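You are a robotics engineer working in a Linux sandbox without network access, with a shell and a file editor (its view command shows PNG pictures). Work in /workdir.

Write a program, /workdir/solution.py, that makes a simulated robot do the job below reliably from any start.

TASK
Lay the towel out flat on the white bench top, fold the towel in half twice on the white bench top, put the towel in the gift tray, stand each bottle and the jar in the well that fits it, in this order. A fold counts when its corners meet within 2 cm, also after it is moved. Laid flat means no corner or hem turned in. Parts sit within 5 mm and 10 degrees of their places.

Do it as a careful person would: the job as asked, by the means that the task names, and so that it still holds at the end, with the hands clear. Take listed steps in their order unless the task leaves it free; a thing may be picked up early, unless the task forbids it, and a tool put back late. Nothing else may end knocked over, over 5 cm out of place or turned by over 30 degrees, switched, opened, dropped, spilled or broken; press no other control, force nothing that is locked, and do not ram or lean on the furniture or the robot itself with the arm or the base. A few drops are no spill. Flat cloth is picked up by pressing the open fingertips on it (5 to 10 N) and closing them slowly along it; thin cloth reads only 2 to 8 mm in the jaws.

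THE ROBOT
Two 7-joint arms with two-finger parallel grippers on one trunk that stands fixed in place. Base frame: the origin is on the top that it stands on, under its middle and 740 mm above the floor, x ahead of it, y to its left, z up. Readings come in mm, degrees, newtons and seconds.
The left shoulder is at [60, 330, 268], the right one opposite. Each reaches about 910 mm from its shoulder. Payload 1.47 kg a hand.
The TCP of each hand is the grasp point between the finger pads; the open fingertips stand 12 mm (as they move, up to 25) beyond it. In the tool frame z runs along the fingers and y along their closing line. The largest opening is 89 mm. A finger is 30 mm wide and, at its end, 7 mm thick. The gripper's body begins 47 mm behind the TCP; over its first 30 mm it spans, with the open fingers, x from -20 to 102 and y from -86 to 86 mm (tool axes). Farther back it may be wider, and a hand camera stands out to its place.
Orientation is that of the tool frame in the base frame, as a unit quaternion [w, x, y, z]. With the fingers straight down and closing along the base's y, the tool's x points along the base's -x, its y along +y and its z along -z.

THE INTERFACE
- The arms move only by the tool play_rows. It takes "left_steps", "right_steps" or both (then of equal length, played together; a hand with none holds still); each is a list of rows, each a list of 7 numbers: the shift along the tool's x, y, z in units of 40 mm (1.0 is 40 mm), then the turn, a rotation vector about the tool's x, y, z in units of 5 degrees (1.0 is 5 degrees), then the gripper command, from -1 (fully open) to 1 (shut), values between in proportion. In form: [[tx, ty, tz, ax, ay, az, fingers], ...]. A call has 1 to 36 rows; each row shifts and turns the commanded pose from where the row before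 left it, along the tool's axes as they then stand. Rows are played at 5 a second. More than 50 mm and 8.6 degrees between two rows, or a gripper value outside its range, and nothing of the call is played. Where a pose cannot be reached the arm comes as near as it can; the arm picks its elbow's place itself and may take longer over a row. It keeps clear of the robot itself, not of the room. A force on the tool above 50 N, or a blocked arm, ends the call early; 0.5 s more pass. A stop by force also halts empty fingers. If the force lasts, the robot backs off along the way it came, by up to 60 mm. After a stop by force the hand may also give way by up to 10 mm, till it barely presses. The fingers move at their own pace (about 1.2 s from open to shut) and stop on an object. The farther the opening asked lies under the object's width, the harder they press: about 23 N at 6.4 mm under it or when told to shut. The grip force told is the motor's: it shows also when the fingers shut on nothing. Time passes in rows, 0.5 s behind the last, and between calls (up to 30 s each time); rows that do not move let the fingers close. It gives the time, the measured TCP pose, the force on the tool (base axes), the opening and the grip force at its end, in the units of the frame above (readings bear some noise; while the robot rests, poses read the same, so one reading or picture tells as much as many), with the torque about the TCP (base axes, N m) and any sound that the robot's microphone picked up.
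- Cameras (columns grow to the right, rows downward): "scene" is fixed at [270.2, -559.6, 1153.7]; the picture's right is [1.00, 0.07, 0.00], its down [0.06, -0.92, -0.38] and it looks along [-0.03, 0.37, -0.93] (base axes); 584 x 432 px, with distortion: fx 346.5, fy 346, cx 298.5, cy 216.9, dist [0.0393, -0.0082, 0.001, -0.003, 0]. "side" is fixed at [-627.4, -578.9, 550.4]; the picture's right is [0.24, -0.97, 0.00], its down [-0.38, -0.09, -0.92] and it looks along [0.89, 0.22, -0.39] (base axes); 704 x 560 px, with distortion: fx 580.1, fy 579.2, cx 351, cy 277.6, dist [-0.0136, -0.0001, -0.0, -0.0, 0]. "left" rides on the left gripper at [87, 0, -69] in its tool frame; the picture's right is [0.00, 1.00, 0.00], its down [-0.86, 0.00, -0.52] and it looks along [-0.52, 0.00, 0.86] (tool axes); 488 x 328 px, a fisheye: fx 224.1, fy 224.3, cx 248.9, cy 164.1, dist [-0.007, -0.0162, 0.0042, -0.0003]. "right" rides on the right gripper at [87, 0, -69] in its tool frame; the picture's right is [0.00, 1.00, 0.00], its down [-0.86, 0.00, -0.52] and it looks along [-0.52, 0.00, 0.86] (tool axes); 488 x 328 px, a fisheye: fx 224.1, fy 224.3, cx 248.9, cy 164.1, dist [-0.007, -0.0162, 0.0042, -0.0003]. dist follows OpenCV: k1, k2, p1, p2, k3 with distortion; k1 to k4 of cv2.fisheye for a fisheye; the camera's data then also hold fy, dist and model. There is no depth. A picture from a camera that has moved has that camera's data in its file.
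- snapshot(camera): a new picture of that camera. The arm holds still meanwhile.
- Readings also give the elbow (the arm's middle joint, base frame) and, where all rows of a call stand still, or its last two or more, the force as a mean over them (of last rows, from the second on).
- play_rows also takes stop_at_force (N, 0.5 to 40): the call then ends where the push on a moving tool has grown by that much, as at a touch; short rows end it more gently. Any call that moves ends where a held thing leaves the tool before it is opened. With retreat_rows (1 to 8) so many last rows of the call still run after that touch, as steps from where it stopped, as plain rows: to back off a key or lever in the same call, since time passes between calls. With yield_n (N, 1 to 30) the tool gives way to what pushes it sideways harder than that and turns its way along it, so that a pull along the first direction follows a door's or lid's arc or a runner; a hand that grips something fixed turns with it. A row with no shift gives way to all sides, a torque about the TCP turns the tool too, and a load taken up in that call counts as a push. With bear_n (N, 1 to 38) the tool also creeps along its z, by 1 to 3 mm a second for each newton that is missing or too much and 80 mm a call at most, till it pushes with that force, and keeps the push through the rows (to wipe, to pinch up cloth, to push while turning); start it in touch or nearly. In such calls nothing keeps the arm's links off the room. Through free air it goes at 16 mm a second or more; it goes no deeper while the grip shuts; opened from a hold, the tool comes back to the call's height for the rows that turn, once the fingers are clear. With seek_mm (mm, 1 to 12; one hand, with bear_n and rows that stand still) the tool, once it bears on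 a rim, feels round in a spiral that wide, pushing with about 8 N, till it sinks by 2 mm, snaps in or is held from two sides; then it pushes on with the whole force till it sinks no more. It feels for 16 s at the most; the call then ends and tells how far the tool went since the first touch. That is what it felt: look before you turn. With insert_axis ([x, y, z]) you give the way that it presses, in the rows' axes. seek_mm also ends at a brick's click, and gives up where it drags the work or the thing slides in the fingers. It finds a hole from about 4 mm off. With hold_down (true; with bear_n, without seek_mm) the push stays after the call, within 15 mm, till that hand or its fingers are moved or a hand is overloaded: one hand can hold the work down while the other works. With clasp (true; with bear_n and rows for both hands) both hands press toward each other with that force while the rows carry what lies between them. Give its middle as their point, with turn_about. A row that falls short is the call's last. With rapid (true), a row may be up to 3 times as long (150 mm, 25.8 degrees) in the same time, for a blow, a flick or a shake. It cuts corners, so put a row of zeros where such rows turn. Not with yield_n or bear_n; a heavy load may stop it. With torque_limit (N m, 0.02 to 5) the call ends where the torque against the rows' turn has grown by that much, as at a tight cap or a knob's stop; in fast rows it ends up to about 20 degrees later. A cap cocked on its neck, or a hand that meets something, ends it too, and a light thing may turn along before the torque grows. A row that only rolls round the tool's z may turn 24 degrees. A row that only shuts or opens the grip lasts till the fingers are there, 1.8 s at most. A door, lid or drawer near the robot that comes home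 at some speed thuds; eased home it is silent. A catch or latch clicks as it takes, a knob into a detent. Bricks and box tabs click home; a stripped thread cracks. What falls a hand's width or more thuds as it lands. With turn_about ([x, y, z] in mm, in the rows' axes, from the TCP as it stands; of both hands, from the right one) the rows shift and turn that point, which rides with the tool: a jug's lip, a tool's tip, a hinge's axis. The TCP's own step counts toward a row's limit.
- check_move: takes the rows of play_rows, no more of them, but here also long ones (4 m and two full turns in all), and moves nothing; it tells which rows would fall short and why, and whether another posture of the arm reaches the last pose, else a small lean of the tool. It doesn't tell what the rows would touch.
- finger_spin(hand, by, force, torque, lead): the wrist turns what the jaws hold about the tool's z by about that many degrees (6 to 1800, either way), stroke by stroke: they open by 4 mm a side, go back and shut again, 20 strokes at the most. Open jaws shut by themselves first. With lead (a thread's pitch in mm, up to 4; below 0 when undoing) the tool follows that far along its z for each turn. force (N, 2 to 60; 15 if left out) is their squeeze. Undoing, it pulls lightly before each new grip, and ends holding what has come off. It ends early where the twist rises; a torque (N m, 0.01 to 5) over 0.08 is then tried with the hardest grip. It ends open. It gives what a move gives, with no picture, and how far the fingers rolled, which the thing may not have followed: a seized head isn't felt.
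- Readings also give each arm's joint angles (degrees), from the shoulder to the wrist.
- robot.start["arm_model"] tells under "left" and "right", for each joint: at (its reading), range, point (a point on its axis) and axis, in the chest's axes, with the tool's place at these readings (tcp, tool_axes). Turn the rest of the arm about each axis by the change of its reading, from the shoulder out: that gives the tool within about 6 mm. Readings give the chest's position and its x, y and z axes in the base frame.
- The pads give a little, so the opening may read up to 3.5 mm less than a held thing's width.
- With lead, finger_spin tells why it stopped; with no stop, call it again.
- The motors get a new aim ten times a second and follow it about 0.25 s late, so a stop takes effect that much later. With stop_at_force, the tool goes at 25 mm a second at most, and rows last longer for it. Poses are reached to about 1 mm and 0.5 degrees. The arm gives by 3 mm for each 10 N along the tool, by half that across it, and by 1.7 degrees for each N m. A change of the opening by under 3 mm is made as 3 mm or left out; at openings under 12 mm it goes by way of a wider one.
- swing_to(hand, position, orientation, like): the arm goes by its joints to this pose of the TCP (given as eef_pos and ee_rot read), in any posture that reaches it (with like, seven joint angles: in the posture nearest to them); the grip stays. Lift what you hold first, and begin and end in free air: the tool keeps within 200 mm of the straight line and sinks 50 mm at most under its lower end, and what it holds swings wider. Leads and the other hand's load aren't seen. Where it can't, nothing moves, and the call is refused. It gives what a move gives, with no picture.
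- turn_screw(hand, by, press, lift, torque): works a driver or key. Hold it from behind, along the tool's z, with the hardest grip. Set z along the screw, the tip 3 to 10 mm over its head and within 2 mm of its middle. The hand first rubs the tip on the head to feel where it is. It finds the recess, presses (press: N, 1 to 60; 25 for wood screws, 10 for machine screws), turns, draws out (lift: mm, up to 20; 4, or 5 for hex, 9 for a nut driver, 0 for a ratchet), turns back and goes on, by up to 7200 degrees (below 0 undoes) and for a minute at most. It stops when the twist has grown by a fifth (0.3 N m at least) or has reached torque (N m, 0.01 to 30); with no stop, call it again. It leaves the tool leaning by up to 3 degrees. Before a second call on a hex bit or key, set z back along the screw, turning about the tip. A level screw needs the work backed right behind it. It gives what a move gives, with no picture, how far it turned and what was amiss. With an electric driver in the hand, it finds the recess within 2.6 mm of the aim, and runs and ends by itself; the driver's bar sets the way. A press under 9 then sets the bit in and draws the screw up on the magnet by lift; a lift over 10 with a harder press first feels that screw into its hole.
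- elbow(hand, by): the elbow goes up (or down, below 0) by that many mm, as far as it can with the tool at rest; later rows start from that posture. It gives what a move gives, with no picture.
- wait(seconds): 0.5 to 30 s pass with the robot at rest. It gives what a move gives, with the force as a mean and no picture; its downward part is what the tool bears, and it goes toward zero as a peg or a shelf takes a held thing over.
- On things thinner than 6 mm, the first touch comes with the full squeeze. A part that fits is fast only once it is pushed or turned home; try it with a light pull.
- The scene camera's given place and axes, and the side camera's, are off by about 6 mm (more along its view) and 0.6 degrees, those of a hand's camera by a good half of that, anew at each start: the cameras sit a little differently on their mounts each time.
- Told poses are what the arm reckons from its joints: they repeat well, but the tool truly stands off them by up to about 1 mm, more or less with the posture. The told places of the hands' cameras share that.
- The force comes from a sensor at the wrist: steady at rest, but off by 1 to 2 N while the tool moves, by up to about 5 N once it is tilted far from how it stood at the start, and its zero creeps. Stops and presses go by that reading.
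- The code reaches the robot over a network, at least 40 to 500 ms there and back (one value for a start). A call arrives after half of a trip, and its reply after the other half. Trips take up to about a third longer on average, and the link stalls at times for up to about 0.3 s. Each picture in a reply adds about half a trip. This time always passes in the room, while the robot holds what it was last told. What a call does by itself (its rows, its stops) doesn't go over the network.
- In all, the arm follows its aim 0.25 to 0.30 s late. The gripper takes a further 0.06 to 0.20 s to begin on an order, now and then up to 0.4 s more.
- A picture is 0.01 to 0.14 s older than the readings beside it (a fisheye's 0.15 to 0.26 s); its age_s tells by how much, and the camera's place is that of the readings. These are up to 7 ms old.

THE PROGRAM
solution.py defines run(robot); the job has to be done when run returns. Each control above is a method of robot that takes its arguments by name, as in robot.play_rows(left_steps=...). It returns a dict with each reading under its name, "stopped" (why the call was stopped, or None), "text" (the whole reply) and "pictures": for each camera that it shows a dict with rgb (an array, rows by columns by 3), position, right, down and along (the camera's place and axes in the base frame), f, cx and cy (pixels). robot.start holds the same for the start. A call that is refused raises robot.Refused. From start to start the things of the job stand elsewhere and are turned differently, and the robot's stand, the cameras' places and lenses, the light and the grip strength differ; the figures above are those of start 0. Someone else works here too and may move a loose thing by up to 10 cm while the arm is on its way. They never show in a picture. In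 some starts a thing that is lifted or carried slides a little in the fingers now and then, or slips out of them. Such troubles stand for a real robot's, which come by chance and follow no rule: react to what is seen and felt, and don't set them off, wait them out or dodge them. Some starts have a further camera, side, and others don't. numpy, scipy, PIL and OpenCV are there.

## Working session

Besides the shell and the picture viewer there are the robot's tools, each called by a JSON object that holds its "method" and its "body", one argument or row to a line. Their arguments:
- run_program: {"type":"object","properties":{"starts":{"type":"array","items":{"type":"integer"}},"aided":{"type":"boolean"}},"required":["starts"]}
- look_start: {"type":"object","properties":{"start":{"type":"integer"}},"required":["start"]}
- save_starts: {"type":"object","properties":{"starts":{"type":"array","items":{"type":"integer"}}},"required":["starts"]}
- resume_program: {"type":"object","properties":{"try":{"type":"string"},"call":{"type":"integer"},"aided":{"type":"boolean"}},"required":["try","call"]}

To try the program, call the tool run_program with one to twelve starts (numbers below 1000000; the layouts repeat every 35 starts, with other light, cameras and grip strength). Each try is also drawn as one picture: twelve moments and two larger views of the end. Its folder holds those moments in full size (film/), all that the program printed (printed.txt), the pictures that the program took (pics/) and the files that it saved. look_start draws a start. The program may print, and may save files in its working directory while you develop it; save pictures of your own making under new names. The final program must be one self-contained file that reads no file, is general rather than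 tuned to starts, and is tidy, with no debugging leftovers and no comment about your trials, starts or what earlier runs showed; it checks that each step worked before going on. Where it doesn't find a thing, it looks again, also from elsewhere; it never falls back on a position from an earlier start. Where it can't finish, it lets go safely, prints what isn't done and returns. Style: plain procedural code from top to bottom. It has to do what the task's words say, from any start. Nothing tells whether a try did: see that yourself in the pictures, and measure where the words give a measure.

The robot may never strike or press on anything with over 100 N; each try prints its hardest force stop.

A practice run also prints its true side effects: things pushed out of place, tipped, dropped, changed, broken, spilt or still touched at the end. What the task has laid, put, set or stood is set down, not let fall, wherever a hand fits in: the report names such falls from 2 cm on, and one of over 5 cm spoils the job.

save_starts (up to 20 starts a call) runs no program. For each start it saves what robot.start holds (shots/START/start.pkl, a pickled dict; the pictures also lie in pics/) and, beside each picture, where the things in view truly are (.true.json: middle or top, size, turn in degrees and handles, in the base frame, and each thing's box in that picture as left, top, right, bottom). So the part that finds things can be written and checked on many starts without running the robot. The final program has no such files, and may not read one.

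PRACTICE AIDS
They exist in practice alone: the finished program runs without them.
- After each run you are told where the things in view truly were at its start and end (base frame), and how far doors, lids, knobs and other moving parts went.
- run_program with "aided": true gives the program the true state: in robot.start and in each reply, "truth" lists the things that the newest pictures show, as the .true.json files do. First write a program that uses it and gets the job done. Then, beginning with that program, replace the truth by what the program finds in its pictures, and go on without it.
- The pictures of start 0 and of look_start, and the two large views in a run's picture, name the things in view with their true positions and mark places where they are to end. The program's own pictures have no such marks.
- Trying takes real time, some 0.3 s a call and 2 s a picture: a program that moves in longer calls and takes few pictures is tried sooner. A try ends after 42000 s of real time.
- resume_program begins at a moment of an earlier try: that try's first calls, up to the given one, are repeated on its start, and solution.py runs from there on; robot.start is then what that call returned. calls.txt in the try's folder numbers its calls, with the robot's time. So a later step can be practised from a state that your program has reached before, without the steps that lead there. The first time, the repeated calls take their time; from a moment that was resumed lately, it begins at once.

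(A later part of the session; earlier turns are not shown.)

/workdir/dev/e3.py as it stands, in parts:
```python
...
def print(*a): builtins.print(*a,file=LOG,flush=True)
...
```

{"method": "run_program", "body": {
  "starts": [603,639,605,606,607,608,609,610,611,612,613,614]
}}

```text
start 603: the program ran to its end; ended at 905 s after 381 calls; force stops 0; side effects: none; picture: runs/137_start603/film.png
truly, at the start (base frame, mm): towel middle [360.0, 309.0, 20.0], its own corners [[383.0, 256.0, 3.0], [437.0, 364.0, 3.0], [189.0, 365.0, 4.0], [379.0, 187.0, 10.0]], 33% lying open; white bench top top [320.0, 150.0, 0.0], turned -90.0 degrees; tray top [328.0, -200.0, 5.0], turned -90.0 degrees; round conditioner bottle middle [216.0, -357.0, 44.0], turned -5.0 degrees; small shampoo bottle middle [426.0, -423.0, 51.0], turned -136.0 degrees; small mask jar middle [330.0, -387.0, 23.0], turned -105.0 degrees; gift tray middle [360.0, -200.0, 13.0], turned -90.0 degrees
truly, at the end (base frame, mm): towel middle [327.0, -201.0, 17.0], its own corners [[429.0, -134.0, 8.0], [427.0, -136.0, 13.0], [430.0, -138.0, 22.0], [418.0, -141.0, 33.0]], 24% lying open; white bench top top [320.0, 150.0, 0.0], turned -90.0 degrees; tray top [328.0, -201.0, 5.0], turned -90.0 degrees; round conditioner bottle middle [500.0, -133.0, 49.0], turned -79.0 degrees; small shampoo bottle middle [501.0, -195.0, 56.0], turned -89.0 degrees; small mask jar middle [500.0, -265.0, 28.0], turned -135.0 degrees

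start 639: the program ran to its end; ended at 679 s after 299 calls; force stops 0; side effects: none; picture: runs/137_start639/film.png
truly, at the start (base frame, mm): towel middle [199.0, 30.0, 19.0], its own corners [[236.0, -47.0, 3.0], [250.0, 94.0, 3.0], [53.0, 80.0, 4.0], [234.0, -90.0, 17.0]], 29% lying open; white bench top top [332.0, -163.0, 0.0], turned -45.0 degrees; tray top [585.0, -404.0, 5.0], turned -45.0 degrees; round conditioner bottle middle [701.0, -589.0, 44.0], turned -147.0 degrees; small shampoo bottle middle [752.0, -510.0, 51.0], turned -60.0 degrees; small mask jar middle [515.0, -670.0, 23.0], turned 40.0 degrees; gift tray middle [608.0, -382.0, 13.0], turned -45.0 degrees
truly, at the end (base frame, mm): towel middle [586.0, -406.0, 19.0], its own corners [[603.0, -299.0, 28.0], [609.0, -285.0, 20.0], [606.0, -285.0, 15.0], [603.0, -285.0, 10.0]], 25% lying open; white bench top top [332.0, -163.0, 0.0], turned -45.0 degrees; tray top [586.0, -405.0, 5.0], turned -45.0 degrees; round conditioner bottle middle [660.0, -237.0, 49.0], turned 144.0 degrees; small shampoo bottle middle [705.0, -279.0, 56.0], turned -45.0 degrees; small mask jar middle [752.0, -329.0, 28.0], turned 176.0 degrees

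start 605: the program ran to its end; ended at 597 s after 246 calls; force stops 0; side effects: none; picture: runs/137_start605/film.png
truly, at the start (base frame, mm): towel middle [265.0, 341.0, 21.0], its own corners [[268.0, 257.0, 3.0], [357.0, 360.0, 4.0], [165.0, 452.0, 3.0], [229.0, 219.0, 17.0]], 28% lying open; white bench top top [320.0, 150.0, 0.0], turned -90.0 degrees; tray top [328.0, -200.0, 5.0], turned -90.0 degrees; round conditioner bottle middle [411.0, -377.0, 44.0], turned 1.0 degrees; small shampoo bottle middle [289.0, -393.0, 51.0], turned -80.0 degrees; small mask jar middle [201.0, -412.0, 23.0], turned -58.0 degrees; gift tray middle [360.0, -200.0, 13.0], turned -90.0 degrees
truly, at the end (base frame, mm): towel middle [327.0, -200.0, 17.0], its own corners [[418.0, -141.0, 27.0], [432.0, -137.0, 25.0], [430.0, -135.0, 14.0], [432.0, -133.0, 9.0]], 26% lying open; white bench top top [320.0, 150.0, 0.0], turned -90.0 degrees; tray top [328.0, -200.0, 5.0], turned -90.0 degrees; round conditioner bottle middle [501.0, -133.0, 49.0], turned -74.0 degrees; small shampoo bottle middle [501.0, -194.0, 56.0], turned -90.0 degrees; small mask jar middle [500.0, -264.0, 28.0], turned -118.0 degrees

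start 606: the program ran to its end; ended at 719 s after 316 calls; force stops 0; side effects: none; picture: runs/137_start606/film.png
truly, at the start (base frame, mm): towel middle [310.0, 239.0, 20.0], its own corners [[343.0, 174.0, 3.0], [371.0, 303.0, 3.0], [135.0, 247.0, 5.0], [367.0, 141.0, 28.0]], 32% lying open; white bench top top [320.0, 50.0, 0.0], turned -90.0 degrees; tray top [328.0, -300.0, 5.0], turned -90.0 degrees; round conditioner bottle middle [333.0, -504.0, 44.0], turned -27.0 degrees; small shampoo bottle middle [166.0, -488.0, 51.0], turned -117.0 degrees; small mask jar middle [202.0, -560.0, 23.0], turned -24.0 degrees; gift tray middle [360.0, -300.0, 13.0], turned -90.0 degrees
truly, at the end (base frame, mm): towel middle [326.0, -300.0, 17.0], its own corners [[428.0, -230.0, 8.0], [430.0, -234.0, 13.0], [426.0, -238.0, 19.0], [414.0, -239.0, 25.0]], 26% lying open; white bench top top [320.0, 50.0, 0.0], turned -90.0 degrees; tray top [328.0, -301.0, 5.0], turned -90.0 degrees; round conditioner bottle middle [499.0, -234.0, 49.0], turned -87.0 degrees; small shampoo bottle middle [500.0, -295.0, 56.0], turned -90.0 degrees; small mask jar middle [501.0, -364.0, 28.0], turned -54.0 degrees

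start 607: the program ran to its end; ended at 608 s after 270 calls; force stops 0; side effects: none; picture: runs/137_start607/film.png
truly, at the start (base frame, mm): towel middle [368.0, 357.0, 21.0], its own corners [[393.0, 301.0, 3.0], [444.0, 408.0, 5.0], [223.0, 407.0, 3.0], [402.0, 242.0, 22.0]], 30% lying open; white bench top top [320.0, 150.0, 0.0], turned -90.0 degrees; tray top [328.0, -200.0, 5.0], turned -90.0 degrees; round conditioner bottle middle [333.0, -428.0, 44.0], turned 117.0 degrees; small shampoo bottle middle [507.0, -384.0, 51.0], turned 97.0 degrees; small mask jar middle [419.0, -396.0, 23.0], turned 87.0 degrees; gift tray middle [360.0, -200.0, 13.0], turned -90.0 degrees
truly, at the end (base frame, mm): towel middle [326.0, -201.0, 17.0], its own corners [[431.0, -135.0, 8.0], [427.0, -136.0, 13.0], [428.0, -138.0, 19.0], [415.0, -137.0, 27.0]], 26% lying open; white bench top top [320.0, 150.0, 0.0], turned -90.0 degrees; tray top [328.0, -201.0, 5.0], turned -90.0 degrees; round conditioner bottle middle [500.0, -133.0, 49.0], turned 43.0 degrees; small shampoo bottle middle [499.0, -193.0, 56.0], turned 90.0 degrees; small mask jar middle [499.0, -264.0, 28.0], turned 87.0 degrees

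start 608: the program ran to its end; ended at 684 s after 306 calls; force stops 0; side effects: none; picture: runs/137_start608/film.png
truly, at the start (base frame, mm): towel middle [316.0, 502.0, 22.0], its own corners [[312.0, 445.0, 3.0], [397.0, 529.0, 3.0], [220.0, 607.0, 3.0], [284.0, 377.0, 14.0]], 30% lying open; white bench top top [320.0, 200.0, 0.0], turned -90.0 degrees; tray top [328.0, -150.0, 5.0], turned -90.0 degrees; round conditioner bottle middle [383.0, -334.0, 44.0], turned 79.0 degrees; small shampoo bottle middle [461.0, -300.0, 51.0], turned -140.0 degrees; small mask jar middle [310.0, -337.0, 23.0], turned 162.0 degrees; gift tray middle [360.0, -150.0, 13.0], turned -90.0 degrees
truly, at the end (base frame, mm): towel middle [326.0, -150.0, 16.0], its own corners [[431.0, -85.0, 21.0], [416.0, -88.0, 28.0], [428.0, -83.0, 8.0], [430.0, -84.0, 15.0]], 26% lying open; white bench top top [320.0, 200.0, 0.0], turned -90.0 degrees; tray top [327.0, -150.0, 5.0], turned -90.0 degrees; round conditioner bottle middle [497.0, -84.0, 49.0], turned 124.0 degrees; small shampoo bottle middle [499.0, -144.0, 56.0], turned -91.0 degrees; small mask jar middle [497.0, -213.0, 28.0], turned 103.0 degrees

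start 609: the program ran to its end; ended at 427 s after 209 calls; force stops 0; side effects: none; picture: runs/137_start609/film.png
truly, at the start (base frame, mm): towel middle [343.0, 210.0, 21.0], its own corners [[333.0, 139.0, 3.0], [432.0, 218.0, 3.0], [242.0, 334.0, 3.0], [309.0, 98.0, 23.0]], 31% lying open; white bench top top [320.0, -50.0, 0.0], turned -90.0 degrees; tray top [328.0, -400.0, 5.0], turned -90.0 degrees; round conditioner bottle middle [67.0, -482.0, 44.0], turned 81.0 degrees; small shampoo bottle middle [397.0, -570.0, 51.0], turned 144.0 degrees; small mask jar middle [233.0, -616.0, 23.0], turned 25.0 degrees
truly, at the end (base frame, mm): towel middle [328.0, -401.0, 17.0], its own corners [[432.0, -338.0, 20.0], [422.0, -340.0, 26.0], [429.0, -334.0, 9.0], [431.0, -337.0, 14.0]], 26% lying open; white bench top top [320.0, -50.0, 0.0], turned -90.0 degrees; tray top [328.0, -401.0, 5.0], turned -90.0 degrees; round conditioner bottle middle [500.0, -333.0, 49.0], turned 81.0 degrees; small shampoo bottle middle [500.0, -395.0, 56.0], turned 90.0 degrees; small mask jar middle [501.0, -465.0, 28.0], turned -6.0 degrees; gift tray middle [360.0, -401.0, 13.0], turned -90.0 degrees

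start 610: the program ran to its end; ended at 879 s after 344 calls; force stops 0; side effects: none; picture: runs/137_start610/film.png
truly, at the start (base frame, mm): towel middle [396.0, 338.0, 21.0], its own corners [[415.0, 271.0, 3.0], [475.0, 381.0, 3.0], [272.0, 423.0, 3.0], [407.0, 219.0, 23.0]], 30% lying open; white bench top top [320.0, 100.0, 0.0], turned -90.0 degrees; tray top [328.0, -250.0, 5.0], turned -90.0 degrees; round conditioner bottle middle [497.0, -430.0, 44.0], turned 45.0 degrees; small shampoo bottle middle [276.0, -494.0, 51.0], turned -58.0 degrees; small mask jar middle [240.0, -421.0, 23.0], turned 106.0 degrees; gift tray middle [360.0, -250.0, 13.0], turned -90.0 degrees
truly, at the end (base frame, mm): towel middle [329.0, -253.0, 16.0], its own corners [[423.0, -189.0, 29.0], [432.0, -186.0, 21.0], [434.0, -189.0, 16.0], [434.0, -186.0, 10.0]], 26% lying open; white bench top top [320.0, 100.0, 0.0], turned -90.0 degrees; tray top [328.0, -253.0, 5.0], turned -90.0 degrees; round conditioner bottle middle [499.0, -185.0, 49.0], turned -26.0 degrees; small shampoo bottle middle [501.0, -246.0, 56.0], turned -91.0 degrees; small mask jar middle [501.0, -315.0, 28.0], turned 107.0 degrees

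start 611: the program ran to its end; ended at 609 s after 261 calls; force stops 0; side effects: none; picture: runs/137_start611/film.png
truly, at the start (base frame, mm): towel middle [377.0, -36.0, 20.0], its own corners [[394.0, -100.0, 3.0], [470.0, -2.0, 3.0], [277.0, 62.0, 3.0], [370.0, -157.0, 21.0]], 33% lying open; white bench top top [320.0, -250.0, 0.0], turned -90.0 degrees; tray top [328.0, -600.0, 5.0], turned -90.0 degrees; round conditioner bottle middle [473.0, -796.0, 44.0], turned 88.0 degrees; small shampoo bottle middle [266.0, -814.0, 51.0], turned 71.0 degrees; small mask jar middle [90.0, -712.0, 23.0], turned -76.0 degrees
truly, at the end (base frame, mm): towel middle [328.0, -599.0, 16.0], its own corners [[423.0, -540.0, 28.0], [433.0, -533.0, 19.0], [432.0, -533.0, 14.0], [432.0, -529.0, 8.0]], 26% lying open; white bench top top [320.0, -250.0, 0.0], turned -90.0 degrees; tray top [328.0, -600.0, 5.0], turned -90.0 degrees; round conditioner bottle middle [501.0, -533.0, 49.0], turned 43.0 degrees; small shampoo bottle middle [501.0, -595.0, 56.0], turned 90.0 degrees; small mask jar middle [500.0, -664.0, 28.0], turned -77.0 degrees; gift tray middle [360.0, -600.0, 13.0], turned -90.0 degrees

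start 612: the program ran to its end; ended at 790 s after 371 calls; force stops 0; side effects: none; picture: runs/137_start612/film.png
truly, at the start (base frame, mm): towel middle [352.0, 314.0, 20.0], its own corners [[336.0, 255.0, 3.0], [442.0, 315.0, 3.0], [275.0, 443.0, 3.0], [313.0, 202.0, 22.0]], 30% lying open; white bench top top [320.0, 150.0, 0.0], turned -90.0 degrees; tray top [328.0, -200.0, 5.0], turned -90.0 degrees; round conditioner bottle middle [307.0, -365.0, 44.0], turned 56.0 degrees; small shampoo bottle middle [336.0, -447.0, 51.0], turned 92.0 degrees; small mask jar middle [216.0, -411.0, 23.0], turned -122.0 degrees; gift tray middle [360.0, -200.0, 13.0], turned -90.0 degrees
truly, at the end (base frame, mm): towel middle [327.0, -199.0, 17.0], its own corners [[427.0, -127.0, 8.0], [428.0, -135.0, 14.0], [429.0, -136.0, 25.0], [417.0, -141.0, 29.0]], 26% lying open; white bench top top [320.0, 150.0, 0.0], turned -90.0 degrees; tray top [327.0, -200.0, 5.0], turned -90.0 degrees; round conditioner bottle middle [498.0, -134.0, 49.0], turned 85.0 degrees; small shampoo bottle middle [498.0, -194.0, 56.0], turned 90.0 degrees; small mask jar middle [498.0, -265.0, 28.0], turned -151.0 degrees

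start 613: the program ran to its end; ended at 565 s after 260 calls; force stops 0; side effects: none; picture: runs/137_start613/film.png
truly, at the start (base frame, mm): towel middle [321.0, -37.0, 22.0], its own corners [[316.0, -106.0, 3.0], [412.0, -27.0, 4.0], [231.0, 84.0, 3.0], [283.0, -158.0, 18.0]], 30% lying open; white bench top top [320.0, -250.0, 0.0], turned -90.0 degrees; tray top [328.0, -600.0, 5.0], turned -90.0 degrees; round conditioner bottle middle [378.0, -819.0, 44.0], turned -2.0 degrees; small shampoo bottle middle [271.0, -837.0, 51.0], turned -91.0 degrees; small mask jar middle [181.0, -782.0, 23.0], turned 159.0 degrees
truly, at the end (base frame, mm): towel middle [328.0, -599.0, 16.0], its own corners [[430.0, -534.0, 14.0], [426.0, -525.0, 8.0], [428.0, -541.0, 27.0], [431.0, -534.0, 24.0]], 27% lying open; white bench top top [320.0, -250.0, 0.0], turned -90.0 degrees; tray top [328.0, -600.0, 5.0], turned -90.0 degrees; round conditioner bottle middle [500.0, -534.0, 49.0], turned -47.0 degrees; small shampoo bottle middle [500.0, -594.0, 56.0], turned -91.0 degrees; small mask jar middle [500.0, -665.0, 28.0], turned 144.0 degrees; gift tray middle [360.0, -600.0, 13.0], turned -90.0 degrees

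start 614: the program ran to its end; ended at 600 s after 263 calls; force stops 0; side effects: none; picture: runs/137_start614/film.png
truly, at the start (base frame, mm): towel middle [273.0, 413.0, 20.0], its own corners [[292.0, 345.0, 3.0], [353.0, 453.0, 4.0], [109.0, 484.0, 4.0], [290.0, 306.0, 27.0]], 33% lying open; white bench top top [320.0, 150.0, 0.0], turned -90.0 degrees; tray top [328.0, -200.0, 5.0], turned -90.0 degrees; round conditioner bottle middle [399.0, -403.0, 44.0], turned 40.0 degrees; small shampoo bottle middle [288.0, -354.0, 51.0], turned -13.0 degrees; small mask jar middle [179.0, -388.0, 23.0], turned -160.0 degrees
truly, at the end (base frame, mm): towel middle [329.0, -200.0, 17.0], its own corners [[427.0, -136.0, 8.0], [431.0, -143.0, 14.0], [435.0, -138.0, 20.0], [425.0, -141.0, 33.0]], 25% lying open; white bench top top [320.0, 150.0, 0.0], turned -90.0 degrees; tray top [329.0, -197.0, 5.0], turned -91.0 degrees; round conditioner bottle middle [502.0, -133.0, 49.0], turned -35.0 degrees; small shampoo bottle middle [500.0, -193.0, 56.0], turned -91.0 degrees; small mask jar middle [501.0, -263.0, 28.0], turned 139.0 degrees
```

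```bash
cd /workdir; cat runs/137_*/printed.txt | head; cmp solution.py dev/solution_136.py
```

```text
(no output)
```

{"method": "run_program", "body": {
  "starts": [615,651,652,653,654,656,657,658,659,660,664,699]
}}

```text
start 615: the program ran to its end; ended at 464 s after 229 calls; force stops 0; side effects: none; picture: runs/138_start615/film.png
truly, at the start (base frame, mm): towel middle [364.0, 165.0, 21.0], its own corners [[330.0, 96.0, 3.0], [453.0, 175.0, 3.0], [300.0, 272.0, 3.0], [333.0, 47.0, 26.0]], 27% lying open; white bench top top [320.0, -50.0, 0.0], turned -90.0 degrees; tray top [328.0, -400.0, 5.0], turned -90.0 degrees; round conditioner bottle middle [527.0, -576.0, 44.0], turned -106.0 degrees; small shampoo bottle middle [126.0, -589.0, 51.0], turned 117.0 degrees; small mask jar middle [317.0, -627.0, 23.0], turned 176.0 degrees
truly, at the end (base frame, mm): towel middle [328.0, -401.0, 16.0], its own corners [[434.0, -334.0, 14.0], [435.0, -332.0, 8.0], [419.0, -337.0, 26.0], [433.0, -338.0, 27.0]], 26% lying open; white bench top top [320.0, -50.0, 0.0], turned -90.0 degrees; tray top [328.0, -401.0, 5.0], turned -90.0 degrees; round conditioner bottle middle [501.0, -334.0, 49.0], turned -167.0 degrees; small shampoo bottle middle [500.0, -395.0, 56.0], turned 91.0 degrees; small mask jar middle [500.0, -465.0, 28.0], turned 131.0 degrees; gift tray middle [360.0, -401.0, 13.0], turned -90.0 degrees

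start 651: the program ran to its end; ended at 502 s after 264 calls; force stops 0; side effects: none; picture: runs/138_start651/film.png
truly, at the start (base frame, mm): towel middle [179.0, 54.0, 20.0], its own corners [[190.0, -4.0, 3.0], [268.0, 86.0, 4.0], [72.0, 144.0, 3.0], [147.0, -74.0, 6.0]], 31% lying open; white bench top top [220.0, -150.0, 0.0], turned -90.0 degrees; tray top [228.0, -500.0, 5.0], turned -90.0 degrees; round conditioner bottle middle [352.0, -741.0, 44.0], turned 94.0 degrees; small shampoo bottle middle [8.0, -563.0, 51.0], turned 13.0 degrees; small mask jar middle [274.0, -709.0, 23.0], turned -32.0 degrees
truly, at the end (base frame, mm): towel middle [227.0, -500.0, 16.0], its own corners [[333.0, -438.0, 23.0], [320.0, -437.0, 27.0], [331.0, -437.0, 8.0], [332.0, -438.0, 14.0]], 26% lying open; white bench top top [220.0, -150.0, 0.0], turned -90.0 degrees; tray top [228.0, -501.0, 5.0], turned -90.0 degrees; round conditioner bottle middle [402.0, -434.0, 49.0], turned 63.0 degrees; small shampoo bottle middle [402.0, -495.0, 56.0], turned 90.0 degrees; small mask jar middle [401.0, -565.0, 28.0], turned -97.0 degrees; gift tray middle [260.0, -501.0, 13.0], turned -90.0 degrees

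start 652: the program ran to its end; ended at 452 s after 206 calls; force stops 0; side effects: none; picture: runs/138_start652/film.png
truly, at the start (base frame, mm): towel middle [361.0, 425.0, 22.0], its own corners [[334.0, 350.0, 3.0], [443.0, 436.0, 3.0], [296.0, 558.0, 3.0], [290.0, 335.0, 27.0]], 29% lying open; white bench top top [320.0, 150.0, 0.0], turned -90.0 degrees; tray top [328.0, -200.0, 5.0], turned -90.0 degrees; round conditioner bottle middle [212.0, -394.0, 44.0], turned 12.0 degrees; small shampoo bottle middle [460.0, -436.0, 51.0], turned -86.0 degrees; small mask jar middle [288.0, -393.0, 23.0], turned 85.0 degrees; gift tray middle [360.0, -200.0, 13.0], turned -90.0 degrees
truly, at the end (base frame, mm): towel middle [328.0, -198.0, 16.0], its own corners [[424.0, -136.0, 28.0], [432.0, -132.0, 19.0], [429.0, -134.0, 14.0], [428.0, -128.0, 8.0]], 26% lying open; white bench top top [320.0, 150.0, 0.0], turned -90.0 degrees; tray top [328.0, -200.0, 5.0], turned -90.0 degrees; round conditioner bottle middle [500.0, -133.0, 49.0], turned -48.0 degrees; small shampoo bottle middle [501.0, -194.0, 56.0], turned -91.0 degrees; small mask jar middle [501.0, -264.0, 28.0], turned 9.0 degrees

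start 653: the program ran to its end; ended at 1025 s after 474 calls; force stops 0; side effects: none; picture: runs/138_start653/film.png
truly, at the start (base frame, mm): towel middle [289.0, -48.0, 19.0], its own corners [[289.0, -122.0, 3.0], [379.0, -31.0, 3.0], [157.0, 77.0, 5.0], [266.0, -161.0, 21.0]], 34% lying open; white bench top top [320.0, -250.0, 0.0], turned -90.0 degrees; tray top [328.0, -600.0, 5.0], turned -90.0 degrees; round conditioner bottle middle [94.0, -728.0, 44.0], turned 70.0 degrees; small shampoo bottle middle [559.0, -755.0, 51.0], turned -16.0 degrees; small mask jar middle [105.0, -637.0, 23.0], turned 85.0 degrees; gift tray middle [360.0, -600.0, 13.0], turned -90.0 degrees
truly, at the end (base frame, mm): towel middle [328.0, -606.0, 17.0], its own corners [[417.0, -544.0, 26.0], [430.0, -538.0, 24.0], [431.0, -536.0, 14.0], [431.0, -534.0, 8.0]], 26% lying open; white bench top top [320.0, -250.0, 0.0], turned -90.0 degrees; tray top [328.0, -604.0, 5.0], turned -89.0 degrees; round conditioner bottle middle [498.0, -536.0, 49.0], turned -16.0 degrees; small shampoo bottle middle [500.0, -597.0, 56.0], turned 91.0 degrees; small mask jar middle [500.0, -666.0, 28.0], turned 56.0 degrees; gift tray middle [360.0, -604.0, 13.0], turned -89.0 degrees

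start 654: the program ran to its end; ended at 752 s after 328 calls; force stops 0; side effects: none; picture: runs/138_start654/film.png
truly, at the start (base frame, mm): towel middle [362.0, 338.0, 20.0], its own corners [[360.0, 276.0, 3.0], [450.0, 357.0, 3.0], [230.0, 455.0, 4.0], [360.0, 234.0, 28.0]], 31% lying open; white bench top top [320.0, 50.0, 0.0], turned -90.0 degrees; tray top [328.0, -300.0, 5.0], turned -90.0 degrees; round conditioner bottle middle [471.0, -473.0, 44.0], turned 115.0 degrees; small shampoo bottle middle [337.0, -534.0, 51.0], turned 95.0 degrees; small mask jar middle [149.0, -493.0, 23.0], turned -165.0 degrees
truly, at the end (base frame, mm): towel middle [327.0, -301.0, 17.0], its own corners [[421.0, -241.0, 29.0], [434.0, -238.0, 19.0], [428.0, -235.0, 14.0], [428.0, -231.0, 9.0]], 26% lying open; white bench top top [320.0, 50.0, 0.0], turned -90.0 degrees; tray top [328.0, -303.0, 5.0], turned -90.0 degrees; round conditioner bottle middle [501.0, -237.0, 49.0], turned 40.0 degrees; small shampoo bottle middle [500.0, -298.0, 56.0], turned 89.0 degrees; small mask jar middle [499.0, -366.0, 28.0], turned 165.0 degrees

start 656: the program ran to its end; ended at 1905 s after 705 calls; force stops 0; side effects: none; picture: runs/138_start656/film.png
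truly, at the start (base frame, mm): towel middle [188.0, 87.0, 20.0], its own corners [[190.0, 25.0, 3.0], [286.0, 105.0, 3.0], [106.0, 186.0, 3.0], [159.0, -34.0, 14.0]], 31% lying open; white bench top top [220.0, -150.0, 0.0], turned -90.0 degrees; tray top [228.0, -500.0, 5.0], turned -90.0 degrees; round conditioner bottle middle [358.0, -655.0, 44.0], turned -118.0 degrees; small shampoo bottle middle [235.0, -716.0, 51.0], turned -132.0 degrees; small mask jar middle [66.0, -685.0, 23.0], turned -108.0 degrees; gift tray middle [260.0, -500.0, 13.0], turned -90.0 degrees
truly, at the end (base frame, mm): towel middle [227.0, -501.0, 17.0], its own corners [[322.0, -438.0, 26.0], [332.0, -438.0, 19.0], [330.0, -439.0, 14.0], [330.0, -432.0, 8.0]], 27% lying open; white bench top top [220.0, -150.0, 0.0], turned -90.0 degrees; tray top [226.0, -501.0, 5.0], turned -91.0 degrees; round conditioner bottle middle [398.0, -436.0, 49.0], turned -163.0 degrees; small shampoo bottle middle [399.0, -498.0, 56.0], turned -90.0 degrees; small mask jar middle [399.0, -566.0, 28.0], turned -108.0 degrees; gift tray middle [258.0, -502.0, 13.0], turned -91.0 degrees

start 657: the program ran to its end; ended at 791 s after 320 calls; force stops 0; side effects: none; picture: runs/138_start657/film.png
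truly, at the start (base frame, mm): towel middle [295.0, -22.0, 19.0], its own corners [[291.0, -91.0, 3.0], [386.0, -9.0, 3.0], [184.0, 122.0, 3.0], [232.0, -136.0, 14.0]], 36% lying open; white bench top top [320.0, -250.0, 0.0], turned -90.0 degrees; tray top [328.0, -600.0, 5.0], turned -90.0 degrees; round conditioner bottle middle [305.0, -801.0, 44.0], turned -13.0 degrees; small shampoo bottle middle [417.0, -817.0, 51.0], turned -90.0 degrees; small mask jar middle [84.0, -781.0, 23.0], turned -1.0 degrees
truly, at the end (base frame, mm): towel middle [330.0, -602.0, 18.0], its own corners [[421.0, -538.0, 27.0], [431.0, -532.0, 19.0], [429.0, -535.0, 13.0], [427.0, -528.0, 8.0]], 26% lying open; white bench top top [320.0, -250.0, 0.0], turned -90.0 degrees; tray top [328.0, -601.0, 5.0], turned -90.0 degrees; round conditioner bottle middle [500.0, -533.0, 49.0], turned -43.0 degrees; small shampoo bottle middle [500.0, -595.0, 56.0], turned -90.0 degrees; small mask jar middle [500.0, -665.0, 28.0], turned -1.0 degrees; gift tray middle [360.0, -601.0, 13.0], turned -90.0 degrees

start 658: the program ran to its end; ended at 575 s after 247 calls; force stops 0; side effects: none; picture: runs/138_start658/film.png
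truly, at the start (base frame, mm): towel middle [320.0, -81.0, 19.0], its own corners [[341.0, -143.0, 3.0], [403.0, -37.0, 3.0], [157.0, -15.0, 4.0], [335.0, -211.0, 9.0]], 34% lying open; white bench top top [320.0, -250.0, 0.0], turned -90.0 degrees; tray top [328.0, -600.0, 5.0], turned -90.0 degrees; round conditioner bottle middle [322.0, -775.0, 44.0], turned -122.0 degrees; small shampoo bottle middle [65.0, -732.0, 51.0], turned -86.0 degrees; small mask jar middle [143.0, -752.0, 23.0], turned 177.0 degrees
truly, at the end (base frame, mm): towel middle [328.0, -599.0, 16.0], its own corners [[419.0, -536.0, 27.0], [430.0, -532.0, 19.0], [427.0, -530.0, 14.0], [430.0, -526.0, 8.0]], 26% lying open; white bench top top [320.0, -250.0, 0.0], turned -90.0 degrees; tray top [328.0, -600.0, 5.0], turned -90.0 degrees; round conditioner bottle middle [500.0, -533.0, 49.0], turned -151.0 degrees; small shampoo bottle middle [500.0, -594.0, 56.0], turned -91.0 degrees; small mask jar middle [499.0, -664.0, 28.0], turned 132.0 degrees; gift tray middle [360.0, -600.0, 13.0], turned -90.0 degrees

start 659: the program ran to its end; ended at 551 s after 227 calls; force stops 0; side effects: none; picture: runs/138_start659/film.png
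truly, at the start (base frame, mm): towel middle [375.0, 219.0, 21.0], its own corners [[397.0, 158.0, 3.0], [449.0, 272.0, 3.0], [253.0, 290.0, 3.0], [409.0, 106.0, 23.0]], 28% lying open; white bench top top [320.0, -50.0, 0.0], turned -90.0 degrees; tray top [328.0, -400.0, 5.0], turned -90.0 degrees; round conditioner bottle middle [296.0, -552.0, 44.0], turned 23.0 degrees; small shampoo bottle middle [95.0, -541.0, 51.0], turned 91.0 degrees; small mask jar middle [188.0, -565.0, 23.0], turned -7.0 degrees
truly, at the end (base frame, mm): towel middle [330.0, -403.0, 17.0], its own corners [[431.0, -338.0, 20.0], [423.0, -338.0, 26.0], [423.0, -329.0, 9.0], [430.0, -339.0, 14.0]], 26% lying open; white bench top top [320.0, -50.0, 0.0], turned -90.0 degrees; tray top [328.0, -402.0, 5.0], turned -90.0 degrees; round conditioner bottle middle [501.0, -335.0, 49.0], turned -21.0 degrees; small shampoo bottle middle [501.0, -395.0, 56.0], turned 90.0 degrees; small mask jar middle [501.0, -465.0, 28.0], turned -37.0 degrees; gift tray middle [360.0, -402.0, 13.0], turned -90.0 degrees

start 660: the program ran to its end; ended at 806 s after 345 calls; force stops 0; side effects: none; picture: runs/138_start660/film.png
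truly, at the start (base frame, mm): towel middle [342.0, 324.0, 20.0], its own corners [[326.0, 255.0, 3.0], [431.0, 329.0, 3.0], [225.0, 442.0, 5.0], [328.0, 214.0, 25.0]], 31% lying open; white bench top top [320.0, 50.0, 0.0], turned -90.0 degrees; tray top [328.0, -300.0, 5.0], turned -90.0 degrees; round conditioner bottle middle [371.0, -496.0, 44.0], turned -96.0 degrees; small shampoo bottle middle [253.0, -473.0, 51.0], turned 161.0 degrees; small mask jar middle [131.0, -464.0, 23.0], turned -71.0 degrees
truly, at the end (base frame, mm): towel middle [334.0, -304.0, 17.0], its own corners [[437.0, -241.0, 9.0], [438.0, -244.0, 15.0], [437.0, -241.0, 21.0], [428.0, -244.0, 26.0]], 25% lying open; white bench top top [320.0, 50.0, 0.0], turned -90.0 degrees; tray top [334.0, -303.0, 5.0], turned -91.0 degrees; round conditioner bottle middle [507.0, -239.0, 49.0], turned -157.0 degrees; small shampoo bottle middle [507.0, -299.0, 56.0], turned -91.0 degrees; small mask jar middle [505.0, -369.0, 28.0], turned -118.0 degrees

start 664: the program ran to its end; ended at 1860 s after 757 calls; force stops 0; side effects: none; picture: runs/138_start664/film.png
truly, at the start (base frame, mm): towel middle [137.0, 114.0, 20.0], its own corners [[198.0, 91.0, 3.0], [144.0, 203.0, 4.0], [-9.0, 67.0, 3.0], [240.0, 44.0, 23.0]], 27% lying open; white bench top top [262.0, -92.0, 0.0], turned -45.0 degrees; tray top [515.0, -334.0, 5.0], turned -45.0 degrees; round conditioner bottle middle [623.0, -504.0, 44.0], turned 139.0 degrees; small shampoo bottle middle [737.0, -365.0, 51.0], turned -10.0 degrees; small mask jar middle [381.0, -573.0, 23.0], turned -168.0 degrees; gift tray middle [537.0, -311.0, 13.0], turned -45.0 degrees
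truly, at the end (base frame, mm): towel middle [523.0, -342.0, 17.0], its own corners [[549.0, -221.0, 8.0], [553.0, -222.0, 13.0], [549.0, -226.0, 20.0], [542.0, -235.0, 29.0]], 26% lying open; white bench top top [262.0, -92.0, 0.0], turned -45.0 degrees; tray top [524.0, -341.0, 5.0], turned -44.0 degrees; round conditioner bottle middle [596.0, -172.0, 49.0], turned 110.0 degrees; small shampoo bottle middle [640.0, -214.0, 56.0], turned -45.0 degrees; small mask jar middle [690.0, -263.0, 28.0], turned -167.0 degrees

start 699: the program ran to its end; ended at 515 s after 233 calls; force stops 0; side effects: none; picture: runs/138_start699/film.png
truly, at the start (base frame, mm): towel middle [137.0, 114.0, 20.0], its own corners [[198.0, 91.0, 3.0], [144.0, 203.0, 4.0], [-9.0, 67.0, 3.0], [240.0, 44.0, 23.0]], 27% lying open; white bench top top [262.0, -92.0, 0.0], turned -45.0 degrees; tray top [515.0, -334.0, 5.0], turned -45.0 degrees; round conditioner bottle middle [623.0, -504.0, 44.0], turned 139.0 degrees; small shampoo bottle middle [737.0, -365.0, 51.0], turned -10.0 degrees; small mask jar middle [381.0, -573.0, 23.0], turned -168.0 degrees; gift tray middle [537.0, -311.0, 13.0], turned -45.0 degrees
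truly, at the end (base frame, mm): towel middle [515.0, -334.0, 17.0], its own corners [[544.0, -216.0, 16.0], [541.0, -212.0, 11.0], [540.0, -224.0, 28.0], [545.0, -215.0, 21.0]], 26% lying open; white bench top top [262.0, -92.0, 0.0], turned -45.0 degrees; tray top [515.0, -335.0, 5.0], turned -45.0 degrees; round conditioner bottle middle [590.0, -166.0, 49.0], turned 109.0 degrees; small shampoo bottle middle [632.0, -209.0, 56.0], turned -46.0 degrees; small mask jar middle [681.0, -258.0, 28.0], turned -152.0 degrees
```

```bash
cd /workdir; cmp solution.py dev/solution_136.py && echo same; cat runs/138_*/printed.txt | head; head -12 runs/138_start656/calls.txt; cut -d' ' -f4- runs/13[678]_*/calls.txt | sort | uniq -c | sort -rn | head -12
python3 - <<'E'
import numpy as np
from scipy.spatial.distance import pdist
T={615:([328,-401],[328,-401],[[434,-334,14],[435,-332,8],[419,-337,26],[433,-338,27]]),
651:([227,-500],[228,-501],[[333,-438,23],[320,-437,27],[331,-437,8],[332,-438,14]]),
652:([328,-198],[328,-200],[[424,-136,28],[432,-132,19],[429,-134,14],[428,-128,8]]),
653:([328,-606],[328,-604],[[417,-544,26],[430,-538,24],[431,-536,14],[431,-534,8]]),
654:([327,-301],[328,-303],[[421,-241,29],[434,-238,19],[428,-235,14],[428,-231,9]]),
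656:([227,-501],[226,-501],[[322,-438,26],[332,-438,19],[330,-439,14],[330,-432,8]]),
657:([330,-602],[328,-601],[[421,-538,27],[431,-532,19],[429,-535,13],[427,-528,8]]),
658:([328,-599],[328,-600],[[419,-536,27],[430,-532,19],[427,-530,14],[430,-526,8]]),
659:([330,-403],[328,-402],[[431,-338,20],[423,-338,26],[423,-329,9],[430,-339,14]]),
660:([334,-304],[334,-303],[[437,-241,9],[438,-244,15],[437,-241,21],[428,-244,26]]),
664:([523,-342],[524,-341],[[549,-221,8],[553,-222,13],[549,-226,20],[542,-235,29]]),
699:([515,-334],[515,-335],[[544,-216,16],[541,-212,11],[540,-224,28],[545,-215,21]]),
598:([327,-401],[328,-402],[[428,-333,14],[429,-328,8],[412,-335,28],[428,-335,21]]),
601:([327,-202],[328,-201],[[432,-139,8],[431,-141,14],[430,-141,22],[417,-143,32]]),
595:([330,-401],[328,-400],[[428,-339,28],[433,-339,22],[433,-340,16],[430,-334,9]]),
609:([328,-401],[328,-401],[[432,-338,20],[422,-340,26],[429,-334,9],[431,-337,14]])}
for s,(m,g,c) in T.items():
    c=np.array(c,float); print(s,'off %.1f  above %.1f  3d %.1f'%(np.hypot(*np.subtract(m,g)),pdist(c[:,:2]).max(),pdist(c).max()))
E
```

```text
same
1 0.2 s snapshot
2 3.9 s play_rows
3 6.5 s play_rows
4 8.8 s play_rows
5 9.2 s snapshot
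6 15.6 s play_rows
7 16.1 s snapshot
8 18.3 s swing_to
9 21.7 s play_rows
10 22.1 s snapshot
11 24.6 s play_rows
12 25.0 s snapshot
   7726 play_rows
   2368 snapshot
    532 swing_to
    301 wait
    138 check_move
    133 elbow
615 off 0.0  above 16.8  3d 24.6
651 off 1.4  above 13.0  3d 22.0
652 off 2.0  above 8.9  3d 21.9
653 off 2.0  above 17.2  3d 24.9
654 off 2.2  above 13.3  3d 23.4
656 off 1.0  above 10.0  3d 20.6
657 off 2.2  above 11.7  3d 22.3
658 off 1.0  above 14.9  3d 24.1
659 off 2.2  above 12.2  3d 19.2
660 off 1.0  above 10.0  3d 19.5
664 off 1.4  above 17.0  3d 26.2
699 off 1.0  above 12.0  3d 20.8
598 off 1.4  above 18.4  3d 27.2
601 off 1.4  above 15.5  3d 28.6
595 off 2.2  above 6.7  3d 19.7
609 off 0.0  above 10.2  3d 19.3
```

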